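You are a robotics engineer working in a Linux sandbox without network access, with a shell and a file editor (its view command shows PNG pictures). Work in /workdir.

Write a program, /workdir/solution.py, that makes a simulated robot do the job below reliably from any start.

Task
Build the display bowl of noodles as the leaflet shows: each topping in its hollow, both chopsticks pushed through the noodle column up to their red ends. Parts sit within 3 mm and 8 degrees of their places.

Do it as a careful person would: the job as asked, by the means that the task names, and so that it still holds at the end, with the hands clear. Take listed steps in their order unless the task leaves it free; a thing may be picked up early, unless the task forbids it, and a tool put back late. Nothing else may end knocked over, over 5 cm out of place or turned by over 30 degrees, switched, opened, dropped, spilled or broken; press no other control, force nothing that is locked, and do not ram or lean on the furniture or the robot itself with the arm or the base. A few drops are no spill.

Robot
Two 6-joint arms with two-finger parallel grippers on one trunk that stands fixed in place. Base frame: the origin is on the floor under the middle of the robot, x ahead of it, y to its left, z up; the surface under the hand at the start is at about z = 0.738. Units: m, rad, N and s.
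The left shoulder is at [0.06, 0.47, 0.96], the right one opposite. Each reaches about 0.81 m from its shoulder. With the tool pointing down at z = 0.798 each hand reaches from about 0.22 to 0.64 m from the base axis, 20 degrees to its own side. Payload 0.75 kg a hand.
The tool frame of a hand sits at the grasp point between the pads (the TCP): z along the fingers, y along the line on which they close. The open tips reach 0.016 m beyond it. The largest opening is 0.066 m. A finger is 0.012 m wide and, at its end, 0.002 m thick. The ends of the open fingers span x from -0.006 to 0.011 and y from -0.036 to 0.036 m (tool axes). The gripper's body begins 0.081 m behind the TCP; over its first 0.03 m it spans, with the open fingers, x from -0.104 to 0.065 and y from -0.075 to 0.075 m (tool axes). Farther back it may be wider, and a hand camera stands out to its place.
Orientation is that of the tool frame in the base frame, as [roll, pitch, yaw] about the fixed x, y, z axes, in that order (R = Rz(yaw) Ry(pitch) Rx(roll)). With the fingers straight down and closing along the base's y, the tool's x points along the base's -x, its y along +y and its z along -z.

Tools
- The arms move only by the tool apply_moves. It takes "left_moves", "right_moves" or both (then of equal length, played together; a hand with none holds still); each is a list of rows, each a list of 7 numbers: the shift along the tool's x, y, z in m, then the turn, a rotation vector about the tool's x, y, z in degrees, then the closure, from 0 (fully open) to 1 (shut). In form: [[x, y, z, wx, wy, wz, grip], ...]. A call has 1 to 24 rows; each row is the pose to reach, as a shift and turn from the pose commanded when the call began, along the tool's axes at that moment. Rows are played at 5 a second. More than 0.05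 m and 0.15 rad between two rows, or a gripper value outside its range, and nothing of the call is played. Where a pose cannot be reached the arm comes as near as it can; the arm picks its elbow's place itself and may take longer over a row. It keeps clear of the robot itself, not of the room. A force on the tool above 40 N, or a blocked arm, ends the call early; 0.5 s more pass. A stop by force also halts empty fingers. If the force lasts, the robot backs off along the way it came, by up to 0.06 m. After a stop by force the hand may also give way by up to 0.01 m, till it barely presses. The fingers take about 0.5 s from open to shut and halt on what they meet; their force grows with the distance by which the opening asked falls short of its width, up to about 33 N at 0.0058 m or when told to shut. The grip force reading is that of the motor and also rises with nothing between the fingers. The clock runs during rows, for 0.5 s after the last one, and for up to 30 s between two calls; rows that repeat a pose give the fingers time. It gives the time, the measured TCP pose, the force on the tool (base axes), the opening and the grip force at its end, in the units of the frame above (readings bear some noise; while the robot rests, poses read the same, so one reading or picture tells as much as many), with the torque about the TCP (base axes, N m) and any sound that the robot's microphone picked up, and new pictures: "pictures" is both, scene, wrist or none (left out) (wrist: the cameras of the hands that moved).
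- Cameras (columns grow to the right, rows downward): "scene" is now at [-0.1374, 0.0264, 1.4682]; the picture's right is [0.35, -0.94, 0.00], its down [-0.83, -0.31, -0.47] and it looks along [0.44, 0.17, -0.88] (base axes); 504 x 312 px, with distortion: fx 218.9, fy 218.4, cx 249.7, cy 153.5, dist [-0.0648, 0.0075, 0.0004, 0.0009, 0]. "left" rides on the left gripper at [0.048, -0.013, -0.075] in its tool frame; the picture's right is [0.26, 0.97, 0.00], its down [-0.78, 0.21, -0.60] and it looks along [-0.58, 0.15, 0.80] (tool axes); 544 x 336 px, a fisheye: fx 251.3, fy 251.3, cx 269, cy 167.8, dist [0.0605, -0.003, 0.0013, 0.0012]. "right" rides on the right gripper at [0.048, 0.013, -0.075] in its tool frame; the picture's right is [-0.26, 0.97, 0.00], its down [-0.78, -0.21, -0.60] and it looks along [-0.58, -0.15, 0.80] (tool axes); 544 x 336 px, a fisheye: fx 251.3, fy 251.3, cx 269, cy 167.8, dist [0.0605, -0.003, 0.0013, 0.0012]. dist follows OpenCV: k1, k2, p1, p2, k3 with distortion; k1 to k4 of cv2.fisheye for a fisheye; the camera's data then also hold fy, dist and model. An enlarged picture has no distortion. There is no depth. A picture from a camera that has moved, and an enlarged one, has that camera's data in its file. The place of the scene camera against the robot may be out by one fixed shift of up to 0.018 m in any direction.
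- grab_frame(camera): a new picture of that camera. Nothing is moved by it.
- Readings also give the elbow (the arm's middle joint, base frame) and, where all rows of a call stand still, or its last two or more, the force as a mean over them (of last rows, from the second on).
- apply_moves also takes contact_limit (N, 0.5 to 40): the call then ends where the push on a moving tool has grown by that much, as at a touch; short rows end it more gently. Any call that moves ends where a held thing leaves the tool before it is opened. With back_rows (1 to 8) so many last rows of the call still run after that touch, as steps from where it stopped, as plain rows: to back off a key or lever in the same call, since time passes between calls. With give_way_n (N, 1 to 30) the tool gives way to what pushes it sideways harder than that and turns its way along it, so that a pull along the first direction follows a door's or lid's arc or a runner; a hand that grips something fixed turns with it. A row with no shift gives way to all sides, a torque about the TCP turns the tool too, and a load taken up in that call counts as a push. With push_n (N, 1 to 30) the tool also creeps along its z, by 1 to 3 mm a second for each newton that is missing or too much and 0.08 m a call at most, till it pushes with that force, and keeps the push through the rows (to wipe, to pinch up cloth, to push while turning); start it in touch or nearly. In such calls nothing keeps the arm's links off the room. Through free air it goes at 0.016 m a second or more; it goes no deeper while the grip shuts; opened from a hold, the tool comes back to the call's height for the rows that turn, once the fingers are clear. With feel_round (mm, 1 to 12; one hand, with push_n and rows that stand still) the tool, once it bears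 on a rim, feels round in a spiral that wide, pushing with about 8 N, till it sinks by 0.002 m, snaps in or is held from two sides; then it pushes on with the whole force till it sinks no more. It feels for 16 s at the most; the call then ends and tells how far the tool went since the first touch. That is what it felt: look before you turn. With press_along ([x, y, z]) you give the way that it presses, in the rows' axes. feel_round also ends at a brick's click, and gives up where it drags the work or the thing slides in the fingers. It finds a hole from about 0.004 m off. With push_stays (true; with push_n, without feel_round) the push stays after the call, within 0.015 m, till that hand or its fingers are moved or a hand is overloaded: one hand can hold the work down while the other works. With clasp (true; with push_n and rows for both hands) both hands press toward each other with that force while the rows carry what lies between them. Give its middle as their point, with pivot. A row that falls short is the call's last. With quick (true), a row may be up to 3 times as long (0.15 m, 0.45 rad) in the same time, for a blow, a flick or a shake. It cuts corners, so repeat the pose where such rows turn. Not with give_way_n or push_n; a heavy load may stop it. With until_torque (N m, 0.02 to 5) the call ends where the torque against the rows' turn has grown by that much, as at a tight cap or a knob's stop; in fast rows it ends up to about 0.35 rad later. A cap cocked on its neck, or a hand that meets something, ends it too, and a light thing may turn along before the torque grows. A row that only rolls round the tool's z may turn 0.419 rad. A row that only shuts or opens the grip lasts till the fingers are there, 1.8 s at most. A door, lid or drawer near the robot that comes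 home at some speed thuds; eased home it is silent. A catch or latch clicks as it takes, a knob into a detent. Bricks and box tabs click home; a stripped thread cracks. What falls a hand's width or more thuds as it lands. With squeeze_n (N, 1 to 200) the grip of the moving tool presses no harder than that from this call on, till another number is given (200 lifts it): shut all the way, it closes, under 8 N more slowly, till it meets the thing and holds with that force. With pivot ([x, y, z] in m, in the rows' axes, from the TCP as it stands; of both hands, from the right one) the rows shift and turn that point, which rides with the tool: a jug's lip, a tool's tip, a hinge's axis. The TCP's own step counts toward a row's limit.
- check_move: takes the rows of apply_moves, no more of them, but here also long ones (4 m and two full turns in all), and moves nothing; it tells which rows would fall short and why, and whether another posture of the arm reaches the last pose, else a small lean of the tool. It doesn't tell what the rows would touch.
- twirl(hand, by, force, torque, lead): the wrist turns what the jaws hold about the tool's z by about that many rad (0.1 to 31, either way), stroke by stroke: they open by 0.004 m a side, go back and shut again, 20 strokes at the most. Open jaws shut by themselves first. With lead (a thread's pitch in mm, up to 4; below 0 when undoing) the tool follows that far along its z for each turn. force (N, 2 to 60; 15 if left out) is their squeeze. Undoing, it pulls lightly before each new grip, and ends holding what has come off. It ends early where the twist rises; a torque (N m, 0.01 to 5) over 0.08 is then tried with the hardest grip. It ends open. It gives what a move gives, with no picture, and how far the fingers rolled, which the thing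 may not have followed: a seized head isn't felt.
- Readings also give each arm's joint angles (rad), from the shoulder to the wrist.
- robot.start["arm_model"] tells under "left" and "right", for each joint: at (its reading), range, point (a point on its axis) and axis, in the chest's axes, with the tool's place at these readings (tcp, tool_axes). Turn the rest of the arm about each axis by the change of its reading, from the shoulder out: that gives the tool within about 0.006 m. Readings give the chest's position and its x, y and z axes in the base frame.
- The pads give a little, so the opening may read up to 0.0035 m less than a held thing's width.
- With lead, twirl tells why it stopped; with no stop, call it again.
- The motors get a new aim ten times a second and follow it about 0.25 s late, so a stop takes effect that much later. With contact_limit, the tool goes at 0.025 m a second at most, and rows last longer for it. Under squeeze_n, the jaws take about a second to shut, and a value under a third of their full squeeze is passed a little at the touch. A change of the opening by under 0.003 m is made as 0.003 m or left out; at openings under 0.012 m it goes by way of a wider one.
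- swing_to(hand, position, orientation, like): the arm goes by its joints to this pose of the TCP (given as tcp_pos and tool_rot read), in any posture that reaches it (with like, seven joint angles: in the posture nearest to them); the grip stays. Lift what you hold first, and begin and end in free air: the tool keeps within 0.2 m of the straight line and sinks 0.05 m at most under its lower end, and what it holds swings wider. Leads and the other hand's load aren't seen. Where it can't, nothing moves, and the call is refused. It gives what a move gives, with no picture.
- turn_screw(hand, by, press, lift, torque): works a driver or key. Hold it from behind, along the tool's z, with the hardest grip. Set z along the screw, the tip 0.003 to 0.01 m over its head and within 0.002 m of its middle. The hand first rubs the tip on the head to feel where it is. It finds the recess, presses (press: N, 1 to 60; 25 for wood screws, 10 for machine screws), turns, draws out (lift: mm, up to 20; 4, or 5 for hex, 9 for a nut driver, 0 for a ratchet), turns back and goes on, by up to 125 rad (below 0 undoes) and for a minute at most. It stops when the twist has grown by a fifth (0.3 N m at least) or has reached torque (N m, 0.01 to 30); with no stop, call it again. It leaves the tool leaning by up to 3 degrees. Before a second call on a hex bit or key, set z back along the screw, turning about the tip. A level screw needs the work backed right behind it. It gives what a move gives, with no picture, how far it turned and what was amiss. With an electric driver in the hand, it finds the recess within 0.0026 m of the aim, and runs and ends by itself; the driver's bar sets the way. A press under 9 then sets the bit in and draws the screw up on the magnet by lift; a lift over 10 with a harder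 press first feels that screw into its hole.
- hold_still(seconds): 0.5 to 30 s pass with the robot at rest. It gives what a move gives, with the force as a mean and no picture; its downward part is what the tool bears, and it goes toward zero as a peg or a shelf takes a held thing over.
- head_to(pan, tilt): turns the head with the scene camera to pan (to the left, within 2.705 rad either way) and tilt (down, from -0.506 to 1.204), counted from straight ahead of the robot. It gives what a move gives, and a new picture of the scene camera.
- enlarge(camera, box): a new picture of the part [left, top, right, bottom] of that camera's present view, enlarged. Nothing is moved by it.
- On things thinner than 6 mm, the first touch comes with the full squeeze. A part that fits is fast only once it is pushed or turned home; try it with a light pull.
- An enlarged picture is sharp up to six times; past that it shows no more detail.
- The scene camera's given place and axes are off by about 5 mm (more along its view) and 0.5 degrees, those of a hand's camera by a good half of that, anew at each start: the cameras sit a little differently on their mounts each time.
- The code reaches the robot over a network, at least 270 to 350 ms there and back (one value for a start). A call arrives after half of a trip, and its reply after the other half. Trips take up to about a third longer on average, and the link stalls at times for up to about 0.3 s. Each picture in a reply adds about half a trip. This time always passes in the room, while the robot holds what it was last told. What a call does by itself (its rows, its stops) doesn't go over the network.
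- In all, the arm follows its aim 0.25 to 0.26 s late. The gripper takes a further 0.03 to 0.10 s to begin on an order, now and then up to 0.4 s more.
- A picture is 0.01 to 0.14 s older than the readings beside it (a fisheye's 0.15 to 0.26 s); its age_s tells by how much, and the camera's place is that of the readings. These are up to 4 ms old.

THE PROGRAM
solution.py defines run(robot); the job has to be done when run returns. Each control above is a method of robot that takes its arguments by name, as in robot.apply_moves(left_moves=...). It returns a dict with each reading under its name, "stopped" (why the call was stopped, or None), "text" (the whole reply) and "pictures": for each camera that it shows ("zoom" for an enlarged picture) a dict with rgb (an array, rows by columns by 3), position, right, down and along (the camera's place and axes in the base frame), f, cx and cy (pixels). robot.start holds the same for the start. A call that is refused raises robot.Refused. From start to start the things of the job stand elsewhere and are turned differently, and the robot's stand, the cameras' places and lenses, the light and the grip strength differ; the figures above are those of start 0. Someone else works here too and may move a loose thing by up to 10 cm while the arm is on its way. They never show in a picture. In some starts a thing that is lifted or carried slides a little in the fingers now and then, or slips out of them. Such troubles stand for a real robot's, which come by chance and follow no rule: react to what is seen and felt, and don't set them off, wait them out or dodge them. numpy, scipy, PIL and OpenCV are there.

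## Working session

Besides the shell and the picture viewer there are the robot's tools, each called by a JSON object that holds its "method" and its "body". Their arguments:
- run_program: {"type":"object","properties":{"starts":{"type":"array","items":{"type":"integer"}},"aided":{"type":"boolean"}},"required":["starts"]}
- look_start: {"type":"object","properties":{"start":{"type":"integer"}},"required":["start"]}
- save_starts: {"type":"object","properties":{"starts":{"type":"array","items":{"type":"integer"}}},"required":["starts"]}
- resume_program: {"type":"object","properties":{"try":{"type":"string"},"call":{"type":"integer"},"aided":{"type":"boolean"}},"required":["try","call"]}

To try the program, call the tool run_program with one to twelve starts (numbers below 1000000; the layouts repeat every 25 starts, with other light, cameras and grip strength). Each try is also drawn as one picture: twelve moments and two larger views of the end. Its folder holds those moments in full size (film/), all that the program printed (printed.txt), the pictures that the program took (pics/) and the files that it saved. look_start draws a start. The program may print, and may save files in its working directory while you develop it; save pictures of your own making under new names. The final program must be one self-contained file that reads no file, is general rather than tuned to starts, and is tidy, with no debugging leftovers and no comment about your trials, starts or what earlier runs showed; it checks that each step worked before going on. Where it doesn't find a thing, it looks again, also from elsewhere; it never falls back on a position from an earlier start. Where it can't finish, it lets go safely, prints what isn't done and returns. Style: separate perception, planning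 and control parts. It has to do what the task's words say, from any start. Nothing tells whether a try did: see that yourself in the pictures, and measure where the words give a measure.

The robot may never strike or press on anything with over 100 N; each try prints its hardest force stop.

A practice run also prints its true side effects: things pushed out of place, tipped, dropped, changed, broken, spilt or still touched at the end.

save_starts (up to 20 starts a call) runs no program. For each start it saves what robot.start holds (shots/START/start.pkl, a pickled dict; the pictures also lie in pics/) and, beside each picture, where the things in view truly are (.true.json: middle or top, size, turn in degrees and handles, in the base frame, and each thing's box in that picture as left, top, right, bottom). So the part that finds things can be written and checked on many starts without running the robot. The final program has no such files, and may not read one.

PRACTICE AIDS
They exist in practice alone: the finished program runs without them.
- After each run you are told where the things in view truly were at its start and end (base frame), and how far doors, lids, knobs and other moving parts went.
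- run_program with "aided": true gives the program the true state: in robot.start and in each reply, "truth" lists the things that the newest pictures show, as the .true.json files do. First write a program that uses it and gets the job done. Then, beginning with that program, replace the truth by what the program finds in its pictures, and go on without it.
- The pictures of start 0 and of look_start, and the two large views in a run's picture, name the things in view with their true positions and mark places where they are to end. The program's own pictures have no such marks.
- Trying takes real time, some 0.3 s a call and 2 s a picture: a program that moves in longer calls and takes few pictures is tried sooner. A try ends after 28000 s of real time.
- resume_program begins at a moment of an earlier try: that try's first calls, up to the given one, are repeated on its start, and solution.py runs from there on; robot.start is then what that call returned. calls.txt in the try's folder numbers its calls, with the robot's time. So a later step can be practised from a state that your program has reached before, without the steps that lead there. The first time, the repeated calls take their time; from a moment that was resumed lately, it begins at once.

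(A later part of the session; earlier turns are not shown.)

```bash
cd /workdir && ls -la . src exp runs
```

```text
.:
total 60
drwxr-xr-x  8 agent agent  4096 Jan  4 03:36 .
drwxr-xr-x 22 root  root   4096 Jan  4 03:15 ..
drwxr-xr-x  2 agent agent  4096 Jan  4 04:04 exp
-rw-r--r--  1 agent agent   753 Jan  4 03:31 mont.py
drwxr-xr-x  2 agent agent  4096 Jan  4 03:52 pics
drwxr-xr-x 12 agent agent  4096 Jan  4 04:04 runs
drwxr-xr-x 22 agent agent  4096 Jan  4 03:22 shots
-rw-r--r--  1 agent agent 17592 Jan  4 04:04 solution.py
drwxr-xr-x  2 agent agent  4096 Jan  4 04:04 src
drwxr-xr-x  3 agent agent  4096 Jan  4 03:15 start0

exp:
total 27956
drwxr-xr-x 2 agent agent     4096 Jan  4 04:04 .
drwxr-xr-x 8 agent agent     4096 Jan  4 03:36 ..
-rw-r--r-- 1 agent agent    15373 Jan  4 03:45 arm7.pkl
-rw-r--r-- 1 agent agent     1197 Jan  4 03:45 armfit.py
-rw-r--r-- 1 agent agent     4299 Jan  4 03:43 ba.py
-rw-r--r-- 1 agent agent 27728712 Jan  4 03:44 ba7.pkl
-rw-r--r-- 1 agent agent   586254 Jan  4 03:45 bowlmap.png
-rw-r--r-- 1 agent agent     2181 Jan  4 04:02 carve.py
-rw-r--r-- 1 agent agent     1797 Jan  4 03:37 e1.py
-rw-r--r-- 1 agent agent     3177 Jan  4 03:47 e2.py
-rw-r--r-- 1 agent agent     3845 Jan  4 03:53 e3.py
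-rw-r--r-- 1 agent agent     2623 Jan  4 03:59 e4.py
-rw-r--r-- 1 agent agent     3443 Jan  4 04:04 e5.py
-rw-r--r-- 1 agent agent      791 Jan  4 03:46 fr.py
-rw-r--r-- 1 agent agent     1917 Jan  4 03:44 geo.py
-rw-r--r-- 1 agent agent     1791 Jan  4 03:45 geo2.py
-rw-r--r-- 1 agent agent   208666 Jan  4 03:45 holl.pkl
-rw-r--r-- 1 agent agent     2200 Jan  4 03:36 kin0.py
-rw-r--r-- 1 agent agent      952 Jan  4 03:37 rec.py
-rw-r--r-- 1 agent agent      180 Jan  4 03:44 rim.pkl
-rw-r--r-- 1 agent agent     1343 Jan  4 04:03 shape.py
-rw-r--r-- 1 agent agent      381 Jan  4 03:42 show.py
-rw-r--r-- 1 agent agent     2333 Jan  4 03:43 vis0.py

runs:
total 48
drwxr-xr-x 12 agent agent 4096 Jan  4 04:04 .
drwxr-xr-x  8 agent agent 4096 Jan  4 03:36 ..
drwxr-xr-x  3 agent agent 4096 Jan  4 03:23 002_start1
drwxr-xr-x  4 agent agent 4096 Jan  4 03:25 003_start1
drwxr-xr-x  4 agent agent 4096 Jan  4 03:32 004_start1
drwxr-xr-x  4 agent agent 4096 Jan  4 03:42 005_start7
drwxr-xr-x  4 agent agent 4096 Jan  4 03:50 006_start7
drwxr-xr-x  4 agent agent 4096 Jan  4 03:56 007_start7
drwxr-xr-x  4 agent agent 4096 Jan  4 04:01 008_start7
drwxr-xr-x  4 agent agent 4096 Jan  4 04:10 009_start10
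drwxr-xr-x  4 agent agent 4096 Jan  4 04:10 009_start17
drwxr-xr-x  4 agent agent 4096 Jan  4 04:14 009_start7

src:
total 32
drwxr-xr-x 2 agent agent 4096 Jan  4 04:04 .
drwxr-xr-x 8 agent agent 4096 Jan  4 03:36 ..
-rw-r--r-- 1 agent agent  694 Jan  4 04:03 00_head.py
-rw-r--r-- 1 agent agent 5074 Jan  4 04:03 10_geometry.py
-rw-r--r-- 1 agent agent 3297 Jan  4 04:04 25_kinematics.py
-rw-r--r-- 1 agent agent 4132 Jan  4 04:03 30_view.py
```

```bash
cd /workdir && cat src/00_head.py src/10_geometry.py src/25_kinematics.py src/30_view.py
```

```text
"""Builds the display bowl of noodles with a two-armed robot.

The file has these parts: geometry, the kit and the robot as models, perception,
planning, control, and the job itself. All lengths are in metres and all poses are
4 x 4 matrices in the table frame: the base frame as the head camera sees it, levelled.
"""
import itertools
from dataclasses import dataclass, field

import cv2
import numpy as np
from scipy.optimize import least_squares
from scipy.spatial import ConvexHull
from scipy.spatial.transform import Rotation

MM = 0.001
DEG = np.pi / 180
UP = np.array([0.0, 0.0, 1.0])


class Trouble(Exception):
    """A step did not work out; the text says what was seen or felt."""


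# ======================================================================================
# Geometry
# ======================================================================================

def pose_of(position=(0, 0, 0), rotation=None):
    pose = np.eye(4)
    pose[:3, 3] = position
    if rotation is not None:
        pose[:3, :3] = rotation
    return pose


def turn(vector):
    """The rotation matrix of a rotation vector."""
    return cv2.Rodrigues(np.asarray(vector, float))[0]


def turn_vector(rotation):
    return Rotation.from_matrix(rotation[:3, :3]).as_rotvec()


def about(axis, angle):
    """Rotation matrices about the x (0), y (1) or z (2) axis, for any array of angles."""
    angle = np.asarray(angle, float)
    i, j = (axis + 1) % 3, (axis + 2) % 3
    rotation = np.zeros(angle.shape + (3, 3))
    rotation[..., axis, axis] = 1
    rotation[..., i, i] = rotation[..., j, j] = np.cos(angle)
    rotation[..., j, i] = np.sin(angle)
    rotation[..., i, j] = -np.sin(angle)
    return rotation


def flat_pose(x, y, z, yaw):
    return pose_of((x, y, z), about(2, yaw))


def yaw_of(pose):
    return np.arctan2(pose[1, 0], pose[0, 0])


def tilt_of(pose):
    return np.arccos(np.clip(pose[2, 2], -1, 1))


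def wrap(angle, period=2 * np.pi):
    return (angle + period / 2) % period - period / 2


def inverse(pose):
    out = np.zeros_like(pose)
    out[..., :3, :3] = np.swapaxes(pose[..., :3, :3], -1, -2)
    out[..., :3, 3] = -np.einsum('...ij,...j->...i', out[..., :3, :3], pose[..., :3, 3])
    out[..., 3, 3] = 1
    return out


def moved(pose, points):
    return np.asarray(points) @ pose[:3, :3].T + pose[:3, 3]


def shifted(pose, shift):
    out = pose.copy()
    out[..., :3, 3] += shift
    return out


def step_pose(step):
    """The pose of a step given as shift and rotation vector."""
    return pose_of(step[:3], turn(step[3:]))


def step_between(start, end):
    """The step from one pose to another, along the first one's axes."""
    change = inverse(start) @ end
    return np.r_[change[:3, 3], turn_vector(change)]


def blend(start, end, share):
    return start @ step_pose(step_between(start, end) * share)


def length(vectors):
    return np.linalg.norm(vectors, axis=-1)


def unit(vectors):
    return vectors / np.maximum(length(vectors), 1e-12)[..., None]


def heading(angle):
    return np.stack([np.cos(angle), np.sin(angle), np.zeros_like(angle)], -1)


class Hull:
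    """A convex solid with its face planes and its edges."""

    def __init__(self, corners):
        hull = ConvexHull(corners)
        self.corners = np.asarray(corners, float)[hull.vertices]
        planes = hull.equations
        same = np.abs(planes[:, None] - planes[None]).max(-1) < 1e-6
        face = same.argmax(1)
        self.planes = planes[np.unique(face)]
        self.edges = []
        for index, (triangle, others) in enumerate(zip(hull.simplices, hull.neighbors)):
            for corner, other in enumerate(others):
                if other > index and face[other] != face[index]:
                    a, b = hull.points[np.delete(triangle, corner)]
                    self.edges.append((a, b, planes[index, :3], planes[other, :3]))

    def distance(self, points):
        """Signed distance to the faces; a little short of the truth off the corners."""
        return (points @ self.planes[:, :3].T + self.planes[:, 3]).max(-1)

    def hides(self, eye, points, margin=0.0):
        """Whether the solid, grown by the margin, lies between the eye and the points."""
        start = self.planes[:, :3] @ eye + self.planes[:, 3] - margin
        slope = (points - eye) @ self.planes[:, :3].T
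        with np.errstate(divide='ignore', invalid='ignore'):
            cross = -start / slope
        enter = np.where(slope < 0, cross, 0).max(-1)
        leave = np.where(slope >= 0, cross, 1).min(-1)
        return np.maximum(enter, 0) < np.minimum(leave, 1)


def box_corners(low, high):
    return np.array(list(itertools.product(*zip(low, high))), float)


def box(low, high):
    """A box between two corners given in millimetres."""
    return Hull(box_corners(low, high) * MM)


def ring(radius, sides=16, phase=0.0):
    return radius * heading(np.arange(sides) * 2 * np.pi / sides + phase)[:, :2]


def rectangle(along, across):
    return np.array([[1, 1], [-1, 1], [-1, -1], [1, -1]]) * [along / 2, across / 2]


def outward(outline):
    """The outward normals of the sides of an anticlockwise outline."""
    side = np.roll(outline, -1, 0) - outline
    return unit(np.c_[side[:, 1], -side[:, 0]])


def grown(outline, by):
    """An outline with each side moved outward."""
    after = outward(outline)
    before = np.roll(after, 1, 0)
    return outline + by * (before + after) / (1 + (before * after).sum(1))[:, None]


def at_height(outline, z):
    return np.c_[outline, np.full(len(outline), z)]


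def loft(outline, levels):
    """A solid from an outline and (height, inset) pairs, all in millimetres."""
    return Hull(np.vstack([at_height(grown(outline, -inset), z) for z, inset in levels]) * MM)


# ======================================================================================
# The arms as a model
# ======================================================================================

SIDES = ('left', 'right')
MIRROR = {'left': -1.0, 'right': 1.0}
SHOULDER = {'left': np.array([0.06, 0.47, 0.96]), 'right': np.array([0.06, -0.47, 0.96])}
UPPER_ARM = np.array([0.05955, 0.0, 0.3])
FOREARM = 0.3
HAND = 0.1997
JOINT_LOW = np.array([-2.9, -1.7, 0.1, -2.9, 0.15, -2.95])
JOINT_HIGH = np.array([2.9, 1.2, 2.95, 2.9, 2.1, 2.95])


def arm_frames(side, joints):
    """The elbow's place and the tool's pose for any array of six joint angles."""
    q = np.moveaxis(np.asarray(joints, float), -1, 0)
    sign = MIRROR[side]
    upper = about(2, sign * q[0]) @ about(1, q[1])
    lower = upper @ about(1, q[2])
    elbow = SHOULDER[side] + upper @ UPPER_ARM
    tool = np.zeros(q.shape[1:] + (4, 4))
    tool[..., :3, :3] = lower @ about(2, sign * q[3]) @ about(1, q[4]) @ about(2, sign * q[5])
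    tool[..., :3, 3] = elbow + FOREARM * lower[..., 2] + HAND * tool[..., :3, 2]
    tool[..., 3, 3] = 1
    return elbow, tool


def forward(side, joints):
    return arm_frames(side, joints)[1]


def backward(side, tool):
    """The joint angles, elbow up and wrist bent down, of tool poses; NaN beyond reach."""
    sign = MIRROR[side]
    wrist = tool[..., :3, 3] - HAND * tool[..., :3, 2] - SHOULDER[side]
    span, upper, crook = length(wrist), length(UPPER_ARM), np.arctan2(UPPER_ARM[0], UPPER_ARM[2])
    with np.errstate(invalid='ignore'):
        at_shoulder = np.arccos((upper ** 2 + span ** 2 - FOREARM ** 2) / (2 * upper * span))
        at_wrist = np.arccos((FOREARM ** 2 + span ** 2 - upper ** 2) / (2 * FOREARM * span))
    waist = np.arctan2(wrist[..., 1], wrist[..., 0])
    shoulder = np.arctan2(length(wrist[..., :2]), wrist[..., 2]) - at_shoulder - crook
    elbow = at_shoulder + at_wrist + crook
    rest = np.swapaxes(about(2, waist) @ about(1, shoulder + elbow), -1, -2) @ tool[..., :3, :3]
    return np.stack([sign * waist, shoulder, elbow, sign * np.arctan2(rest[..., 1, 2], rest[..., 0, 2]),
                     np.arccos(np.clip(rest[..., 2, 2], -1, 1)),
                     sign * np.arctan2(rest[..., 2, 1], -rest[..., 2, 0])], -1)


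def tool_pose(position, azimuth, lean=0.0, roll=0.0):
    """A tool that points down and leans toward the azimuth, rolled about its own axis."""
    return pose_of(position, about(2, azimuth) @ about(1, np.pi - lean) @ about(2, roll))


def read_tool(reply, side):
    return pose_of(reply[side + '_tcp_pos'], Rotation.from_euler('xyz', reply[side + '_tool_rot']).as_matrix())


def weight_levers(side, joints):
    """How hard the arm's weight bears on each joint, as a lever in metres."""
    elbow, tool = arm_frames(side, joints)
    wrist = tool[..., :3, 3] - HAND * tool[..., :3, 2]
    hand = tool[..., :3, 3] - 0.6 * HAND * tool[..., :3, 2]
    out = heading(MIRROR[side] * np.asarray(joints)[..., 0])
    elbow, wrist, hand = (((p - SHOULDER[side]) * out).sum(-1) for p in (elbow, wrist, hand))
    levers = np.zeros(np.shape(joints))
    levers[..., 1] = 0.4 * elbow + 0.2 * wrist + 0.4 * hand
    levers[..., 2] = 0.33 * (wrist - elbow) + 0.67 * (hand - elbow)
    levers[..., 4] = hand - wrist
    return levers


# ======================================================================================
# Perception: pictures
# ======================================================================================

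class View:
    """A picture with its lens, the camera's pose, and the solids that block its sight."""

    def __init__(self, picture, pose=None, blockers=()):
        self.rgb = picture['rgb']
        self.focal = np.array([picture['f'], picture.get('fy', picture['f'])])
        self.centre = np.array([picture['cx'], picture['cy']])
        self.lens = picture.get('model')
        self.dist = picture.get('dist')
        self.size = np.array(self.rgb.shape[1::-1])
        self.pose = told_pose(picture) if pose is None else pose
        self.blockers = list(blockers)
        self._smooth = {}

    def pixels(self, points):
        """Where points given in the camera's frame show."""
        x, y, z = np.moveaxis(points, -1, 0)
        k = self.dist
        if self.lens == 'fisheye':
            off = np.hypot(x, y) + 1e-12
            angle = np.arctan2(off, z)
            gain = angle * np.polyval([k[3], k[2], k[1], k[0], 1], angle ** 2) / off
            return np.stack([x * gain, y * gain], -1) * self.focal + self.centre
        x, y = x / np.maximum(z, 1e-4), y / np.maximum(z, 1e-4)
        if self.lens == 'radial':
            square = np.minimum(x * x + y * y, 4.0)
            gain = np.polyval([k[4], k[1], k[0], 1], square)
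            x, y = (x * gain + 2 * k[2] * x * y + k[3] * (square + 2 * x * x),
                    y * gain + 2 * k[3] * x * y + k[2] * (square + 2 * y * y))
        return np.stack([x, y], -1) * self.focal + self.centre

    def project(self, points):
        return self.pixels(moved(inverse(self.pose), points))

    def rays(self, pixels):
        """Unit rays through pixels, in the camera's frame."""
        flat = (np.asarray(pixels, float) - self.centre) / self.focal
        if self.lens == 'fisheye':
            k = self.dist
            angle = off = length(flat) + 1e-12
            for _ in range(8):
                angle = off / np.polyval([k[3], k[2], k[1], k[0], 1], angle ** 2)
            return np.concatenate([flat * (np.sin(angle) / off)[..., None], np.cos(angle)[..., None]], -1)
        ray = np.concatenate([flat, np.ones(flat.shape[:-1] + (1,))], -1)
        for _ in range(8 if self.lens == 'radial' else 0):
            ray[..., :2] += (pixels - self.pixels(ray)) / self.focal
        return unit(ray)

    def on_level(self, pixels, z):
        """Where the rays through pixels meet a level plane."""
        ray = self.rays(pixels) @ self.pose[:3, :3].T
        return self.eye + ray * ((z - self.eye[2]) / np.minimum(ray[..., 2], -1e-3))[..., None]

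    @property
    def eye(self):
        return self.pose[:3, 3]

    def pixel_size(self, point):
        return length(point - self.eye) / self.focal[0]

    def framed(self, pixels, border=2):
        return ((pixels > border) & (pixels < self.size - 1 - border)).all(-1)

    def blocked(self, points, margin=1.0 * MM):
        """Whether points are hidden by the solids that ride with the camera."""
        local = moved(inverse(self.pose), points)
        hidden = np.zeros(local.shape[:-1], bool)
        for hull in self.blockers:
            hidden |= hull.hides(np.zeros(3), local, margin)
        return hidden

    def smooth(self, sigma):
        if sigma not in self._smooth:
            image = self.rgb.astype(np.float32)
            self._smooth[sigma] = cv2.GaussianBlur(image, (0, 0), sigma) if sigma else image
        return self._smooth[sigma]

    def colours(self, pixels, sigma=0):
        """The colours at a two-dimensional array of pixels."""
        pixels = pixels.astype(np.float32)
        return cv2.remap(self.smooth(sigma), pixels[..., 0], pixels[..., 1], cv2.INTER_CUBIC,
                         borderMode=cv2.BORDER_REPLICATE)


def told_pose(picture):
    """The camera's pose as the robot tells it."""
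    axes = np.c_[picture['right'], picture['down'], picture['along']]
    return pose_of(picture['position'], Rotation.from_matrix(axes).as_matrix())
```

```bash
cd /workdir && cat exp/rec.py exp/shape.py exp/e5.py exp/ba.py exp/armfit.py mont.py
```

```text
class Rec:
    def __init__(s,robot):
        s.r=robot; s.start=robot.start; s.Refused=robot.Refused; s.log=[('start',{},robot.start)]; s.tag=None
    def __getattr__(s,n):
        def f(**k):
            r=getattr(s.r,n)(**k); r['tag']=s.tag; s.log.append((n,k,r)); return r
        return f
    def save(s): pickle.dump(s.log,open('log.pkl','wb'))
def projp(p,P):
    d=np.array(P)-p['position']
    x,y,zz=d@p['right'],d@p['down'],d@p['along']
    if p.get('model')=='fisheye':
        rr=np.hypot(x,y); th=np.arctan2(rr,zz); k=p['dist']; td=th*(1+k[0]*th**2+k[1]*th**4)
        return p['cx']+p['f']*td*x/rr,p['cy']+p['f']*td*y/rr
    return p['cx']+p['f']*x/zz, p['cy']+p['f']*y/zz
def zoom(robot,cam,p,P,w,h):
    u,v=projp(p,P); H,W=p['rgb'].shape[:2]
    u=np.clip(u,w,W-w); v=np.clip(v,h,H-h)
    return robot.enlarge(camera=cam,box=[int(u-w),int(v-h),int(u+w),int(v+h)])
def run(robot):
    r=Rec(robot)
    try: go(r)
    finally: r.save()
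"""dev tool: identify shape parameters from zooms"""
import sys,pickle; sys.path.insert(0,'/workdir'); sys.path.insert(0,'/workdir/exp')
for f in ('00_head','10_geometry','30_view'): exec(open(f'/workdir/src/{f}.py').read())
import kin0
from mont import mont
np.set_printoptions(precision=2,suppress=True,linewidth=170)
CAL={'left':(np.radians([0.26,-0.01,-0.12,-0.68,0.55,-1.72]),np.r_[2.59e-3,0.56e-3,-1.63e-3,np.radians([-0.09,-0.32,1.72])]),'right':(np.radians([-0.59,0.15,-1.04,4.42,-0.44,-0.2]),np.r_[2.43e-3,2.17e-3,0.65e-3,np.radians([-0.2,0.04,-0.2])])}
def load(run,tags):
    log=pickle.load(open(f'/workdir/runs/{run}/log.pkl','rb')); out=[]; st=log[0][2]
    for n,k,r in log:
        if 'left_tcp_pos' in r: last=r
        if n=='enlarge' and r['tag'] in tags and k['camera']!='scene':
            h=k['camera']; X=inverse(kin0.pose(st,h))@told_pose(st['pictures'][h])
            out.append(View(r['pictures']['zoom'],kin0.fk(h,kin0.ik(h,kin0.pose(last,h))+CAL[h][0])@step_pose(CAL[h][1])@X))
    return out,st
def draw(v,segs,T,box=None,sc=1):
    im=cv2.resize(v.rgb[...,::-1],None,fx=sc,fy=sc,interpolation=cv2.INTER_CUBIC).copy()
    for a,b in segs:
        p=(v.project(moved(T,np.array([a,b])))+0.5)*sc-0.5; cv2.line(im,tuple((p[0]*16).astype(int)),tuple((p[1]*16).astype(int)),(255,255,0),1,cv2.LINE_AA,4)
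    return im
import pickle
OFF={'left':np.radians([0.26,-0.01,-0.12,-0.68,0.55,-3.45]),'right':np.radians([-0.59,0.15,-1.04,4.42,-0.44,-0.3])}
class A:
    def __init__(s,robot,h):
        s.r=robot;s.h=h; T=tool_pose([0.25,-0.55*MIRROR[h],1.05],0); s.aim=backward(h,T); s.g=0
        s.rep=robot.swing_to(hand=h,position=list(T[:3,3]),orientation=list(Rotation.from_matrix(T[:3,:3]).as_euler('xyz')))
        s.X=inverse(read_tool(robot.start,h))@told_pose(robot.start['pictures'][h])
    def go(s,q,slow=1):
        n=1
        while True:
            t=np.linspace(0,1,n+1); t=t*t*(3-2*t); Q=s.aim+(q-s.aim)*t[:,None]; T=forward(s.h,Q); D=np.array([step_between(a,b) for a,b in zip(T,T[1:])])
            if length(D[:,:3]).max()<0.045/slow and length(D[:,3:]).max()<0.14/slow: break
            n+=1
        for i in range(0,n,20):
            rows=[[*d[:3],*np.degrees(d[3:]),s.g] for d in (step_between(T[i],b) for b in T[i+1:i+21])]
            s.rep=s.r.apply_moves(**{s.h+'_moves':[list(map(float,x)) for x in rows]},pictures='none'); s.rep['aim']=Q[min(i+20,n)]; s.rep['side']=s.h
            if s.rep['stopped']: print(s.rep['stopped'])
        s.aim=q
    def q(s): return backward(s.h,read_tool(s.rep,s.h))
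def go(robot):
    tr=robot.start['truth']; zt=tr[0]['foot_top_z'][0]; arms={h:A(robot,h) for h in SIDES}; rng=np.random.default_rng(1)
    if abs(tr[0]['yaw']-90)<1:
        for h,i,daz in [('left',3,(-1,0,1)),('left',5,(-1,0,1)),('left',6,(0,0.9)),('left',8,(-0.9,-1.4)),('right',9,(0,-0.8)),('right',11,(-0.6,-1.6)),('right',13,(-1,0,0.8)),('right',10,(-0.9,-1.6))]:
            a=arms[h]; P=np.array(tr[i]['centre']); d=P-SHOULDER[h]; robot.tag='side'
            for k,da in enumerate(daz):
                T=tool_pose([0,0,0],np.arctan2(d[1],d[0])+da,0.3 if k!=1 else 0.45); T[:3,3]=P-T[:3,:3]@[-0.06,0,0.06-0.0*k]+[0,0,0.012]
                q=backward(h,T)-OFF[h]-[0,0.004,0.005,0,0,0]; u=backward(h,shifted(T,[0,0,0.1]))-OFF[h]
                if np.isnan(q).any() or np.isnan(u).any(): print('skip',i,da); continue
                a.go(u); a.go(q); Tt=forward(h,a.q()+OFF[h])@a.X
                p=dict(robot.start['pictures'][h]); p.update(position=Tt[:3,3],right=Tt[:3,0],down=Tt[:3,1],along=Tt[:3,2]); robot.hold_still(seconds=0.5)
                zoom(robot,h,p,P,48,48)['part']=i; a.go(u)
        for h in SIDES:
            a=arms[h]; a.go(backward(h,tool_pose([0.45,-0.5*MIRROR[h],0.9],0,-0.2))); robot.tag='finger'
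            for g in (0,0.4,0.7,1):
                a.g=g; a.go(a.aim); robot.hold_still(seconds=0.5); robot.enlarge(camera=h,box=[150,20,390,260])['g']=g
            a.g=0
    for h in SIDES:
        a=arms[h]; robot.tag='move'; a.go(backward(h,tool_pose([0.25,-0.55*MIRROR[h],1.05],0)))
        for k in range(9):
            while True:
                az=rng.uniform(-0.1,1.0)*MIRROR[h]; r=rng.uniform(0.25,0.72); T=tool_pose(SHOULDER[h]*[1,1,0]+r*heading(np.array(az))+[0,0,zt+rng.uniform(0.19,0.21)],az+rng.uniform(-0.7,0.7),rng.uniform(0,0.6),rng.uniform(-1.5,1.5)); q=backward(h,T)
                if (q>JOINT_LOW).all() and (q<JOINT_HIGH).all() and q[2]>0.5 and T[0,3]<0.6: break
            robot.tag='move'; a.go(q); robot.tag='lag'
            for amp,slow in ((0.05,6),(0.03,1)):
                s=rng.choice([-1,1],6); a.go(q+s*amp,slow); a.go(q+s*(amp+0.004)); a.go(q-s*amp,slow); a.go(q-s*(amp+0.002))
        robot.tag='move'; a.go(backward(h,tool_pose([0.25,-0.55*MIRROR[h],1.05],0)))
import sys; sys.path.insert(0,'/workdir/exp'); sys.path.insert(0,'/workdir')
from vis0 import *; from mont import mont
from kin0 import fk,q6,pose
from scipy.sparse import lil_matrix
log=pickle.load(open('runs/005_start7/log.pkl','rb'))
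B=T_of([0.395,0.059-0.015,0.737+0.072,0,0,np.pi/2]); B[:3,3]=[0.395,0.074,0.809]
sc=[Cam(r['pictures']['zoom']) for n,k,r in log if r.get('tag')=='scene']
res=0.0004; half=0.14; N=350
B=T_of([0.395,0.059,0.809,0,0,np.pi/2])@T_of([0.015,0.005,0,0,0,0])
def mosaic(cams,Ts):
    acc=0;w=0
    for c,T in zip(cams,Ts):
        im,ok=c.ortho(T,half,res); acc=acc+im*ok[...,None].astype(float); w=w+ok
    return (acc/np.maximum(w,1)[...,None]).astype(np.uint8)
Ts0=inv(B)@sc[0].T
ref=mosaic(sc[:4],[Ts0]*4)
def band(im):
    g=im[...,1].astype(np.float32); return cv2.GaussianBlur(g,(0,0),1.2)-cv2.GaussianBlur(g,(0,0),6)
def xy(px): return np.c_[(px[:,0]-N)*res,-(px[:,1]-N)*res,np.zeros(len(px))]
sift=cv2.SIFT_create(contrastThreshold=0.02)
k0,d0=sift.detectAndCompute(ref[...,1],None)
views=[]
for n,k,r in log:
    if r.get('tag')!='bowl' or 'pictures' not in r: continue
    for nm,p in r['pictures'].items():
        c=Cam(p); T=inv(B)@c.T; h=k['camera']
        im,ok=c.ortho(T,0.18,res); k1,d1=sift.detectAndCompute(im[...,1],ok.astype(np.uint8))
        if d1 is None: continue
        m=[a for a,b in cv2.BFMatcher().knnMatch(d1,d0,k=2) if a.distance<0.85*b.distance]
        if len(m)<8: continue
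        p1=np.array([k1[a.queryIdx].pt for a in m])-100; p0=np.array([k0[a.trainIdx].pt for a in m])
        g=(np.linalg.norm(p1-p0,axis=1)<120)&(np.linalg.norm(p0-N,axis=1)<300); p1,p0=p1[g],p0[g]
        if len(p1)<8: continue
        Hm,mask=cv2.findHomography(p1,p0,cv2.RANSAC,3); mask=mask.ravel()>0
        if mask.sum()<12: print('few',mask.sum()); continue
        uv=c.proj(xy(p1[mask]),T); X=xy(p0[mask])
        s=least_squares(lambda v:(c.proj(X,T@T_of(v))-uv).ravel(),np.zeros(6),loss='soft_l1')
        views.append(dict(c=c,T=T@T_of(s.x),h=h,zoom=nm=='zoom',i=[id(x[2]) for x in log].index(id(r))))
dark=cv2.dilate((ref[...,0]<135).astype(np.uint8)&(cv2.blur(ref[...,0],(9,9))<130),np.ones((9,9)))
G=[(x,y) for x in range(30,680,18) for y in range(30,680,18) if np.hypot(x-N,y-N)<285 and dark[y-14:y+15,x-14:x+15].mean()<0.03]
G=np.array(G); X0=xy(G); print(len(G),len(views))
rb=band(ref)
for it in range(3):
    obs=[]
    for j,v in enumerate(views):
        im,ok=v['c'].ortho(v['T'],half,res); b=band(im); ok&=cv2.erode(im[...,0],np.ones((5,5)))>60
        for i,(x,y) in enumerate(G):
            if not ok[y-21:y+22,x-21:x+22].all(): continue
            M=cv2.matchTemplate(b[y-21:y+22,x-21:x+22],rb[y-15:y+16,x-15:x+16],cv2.TM_CCOEFF_NORMED); _,mx,_,(a,c_)=cv2.minMaxLoc(M)
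            if mx<0.8 or min(a,c_)==0 or max(a,c_)==12: continue
            gx=(M[c_,a+1]-M[c_,a-1])/2; gy=(M[c_+1,a]-M[c_-1,a])/2; Hs=np.array([[M[c_,a+1]+M[c_,a-1]-2*mx,(M[c_+1,a+1]+M[c_-1,a-1]-M[c_+1,a-1]-M[c_-1,a+1])/4],[0,M[c_+1,a]+M[c_-1,a]-2*mx]]); Hs[1,0]=Hs[0,1]
            d=-np.linalg.solve(Hs,[gx,gy])
            if abs(d).max()>1: continue
            obs.append((j,i,v['c'].proj(xy(np.array([[x+a-6+d[0],y+c_-6+d[1]]])),v['T'])[0]))
    J=np.array([o[0] for o in obs]); I=np.array([o[1] for o in obs]); U=np.array([o[2] for o in obs])
    def ptsof(a):
        P=X0.copy(); w=1+a[2]*X0[:,0]+a[3]*X0[:,1]; P[:,0]=(X0[:,0]*(1+a[0])+a[1]*X0[:,1])/w; P[:,1]=(X0[:,1]*(1-a[0])+a[1]*X0[:,0])/w; return P
    def f(z):
        P=ptsof(z[:4]); out=np.zeros((len(J),2))
        for j,v in enumerate(views):
            m=J==j; out[m]=(v['c'].proj(P[I[m]],v['T']@T_of(z[4+6*j:10+6*j]))-U[m])*(0.4 if v['zoom'] else 1)
        return np.r_[out.ravel(),z[4:]*0.1]
    s=least_squares(f,np.zeros(4+6*len(views)),loss='soft_l1',f_scale=0.2,x_scale='jac',max_nfev=15)
    print(len(J),'rms',np.median(abs(s.fun)),s.x[:4])
    for j,v in enumerate(views): v['T']=v['T']@T_of(s.x[4+6*j:10+6*j]); v['n']=int((J==j).sum())
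    P=ptsof(s.x[:4]); uv=sc[0].proj(X0,Ts0)
    s2=least_squares(lambda v:(sc[0].proj(P,Ts0@T_of(v))-uv).ravel(),np.zeros(6),x_scale='jac'); Ts0=Ts0@T_of(s2.x); print('scene',np.std(s2.fun),np.round(s2.x,4))
    ref=mosaic(sc[:4],[Ts0]*4); rb=band(ref)
print([v['n'] for v in views])
pickle.dump((views,Ts0,sc),open('exp/ba7.pkl','wb'))
import sys; sys.path.insert(0,'/workdir/exp')
from vis0 import *; from kin0 import *
np.set_printoptions(precision=2,suppress=True,linewidth=170)
D=pickle.load(open('exp/arm7.pkl','rb'))
def lever(h,q):
    e=UA*np.sin(q[1]+UB); T=fk(h,q); w=T[:3,3]-HL*T[:3,2]; rw=np.hypot(*(w-SH[h])[:2]); rt=np.hypot(*(T[:3,3]-0.1*T[:3,2]-SH[h])[:2])
    return np.array([0,0.8*e*0.6+0.6*(e+rw)/2+0.8*rt,0.6*(rw-e)/2+0.8*(rt-e),0,0.8*(rt-rw),0])
for mode in ('off','off+cam','off+cam+sag','cam'):
  for h in SH:
    d=[x for x in D if x[0]==h]
    def f(z,raw=False):
        out=[]
        for _,q,P,X,Tt in d:
            q=ik(h,P)
            T=T_of(z[15:21])@fk(h,q+z[:6]*('off' in mode)+('sag' in mode)*lever(h,q)*np.array([0,z[12],z[13],0,z[14],0]))@T_of(z[6:12]*('cam' in mode))
            out.append(np.r_[(T-Tt)[:3,3]*1000,v_of(inv(Tt)@T)[3:]*57.3])
        if raw: return np.array(out)
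        return np.r_[(np.array(out)*[1,1,1,5,5,5]).ravel(),z[:15]*5,z[15:21]*[1000,1000,1000,200,200,100]]
    s=least_squares(f,np.zeros(21)); r=f(s.x,True)
    print(mode,h,'rms',r.std(0),'off',s.x[:6]*57.3,'cam',s.x[6:12]*[1e3,1e3,1e3,57.3,57.3,57.3],'sag',s.x[12:15]*57.3)
    if mode=='off+cam+sag': print(r)
import sys,cv2,numpy as np
def mont(files,out,cols=2,scale=1.0):
    ims=[cv2.imread(f) if isinstance(f,str) else f for f in files]
    if scale!=1: ims=[cv2.resize(i,None,fx=scale,fy=scale,interpolation=cv2.INTER_CUBIC if scale>1 else cv2.INTER_AREA) for i in ims]
    h=max(i.shape[0] for i in ims);w=max(i.shape[1] for i in ims)
    rows=-(-len(ims)//cols)
    M=np.zeros((rows*h,cols*w,3),np.uint8)
    for k,i in enumerate(ims):
        M[k//cols*h:k//cols*h+i.shape[0],k%cols*w:k%cols*w+i.shape[1]]=i
        if isinstance(files[k],str): cv2.putText(M,files[k].split('/')[-1][:-4],(k%cols*w+3,k//cols*h+12),0,0.4,(255,0,255),1)
    cv2.imwrite(out,M)
if __name__=='__main__':
    mont(sys.argv[4:],sys.argv[1],int(sys.argv[2]),float(sys.argv[3]))
```

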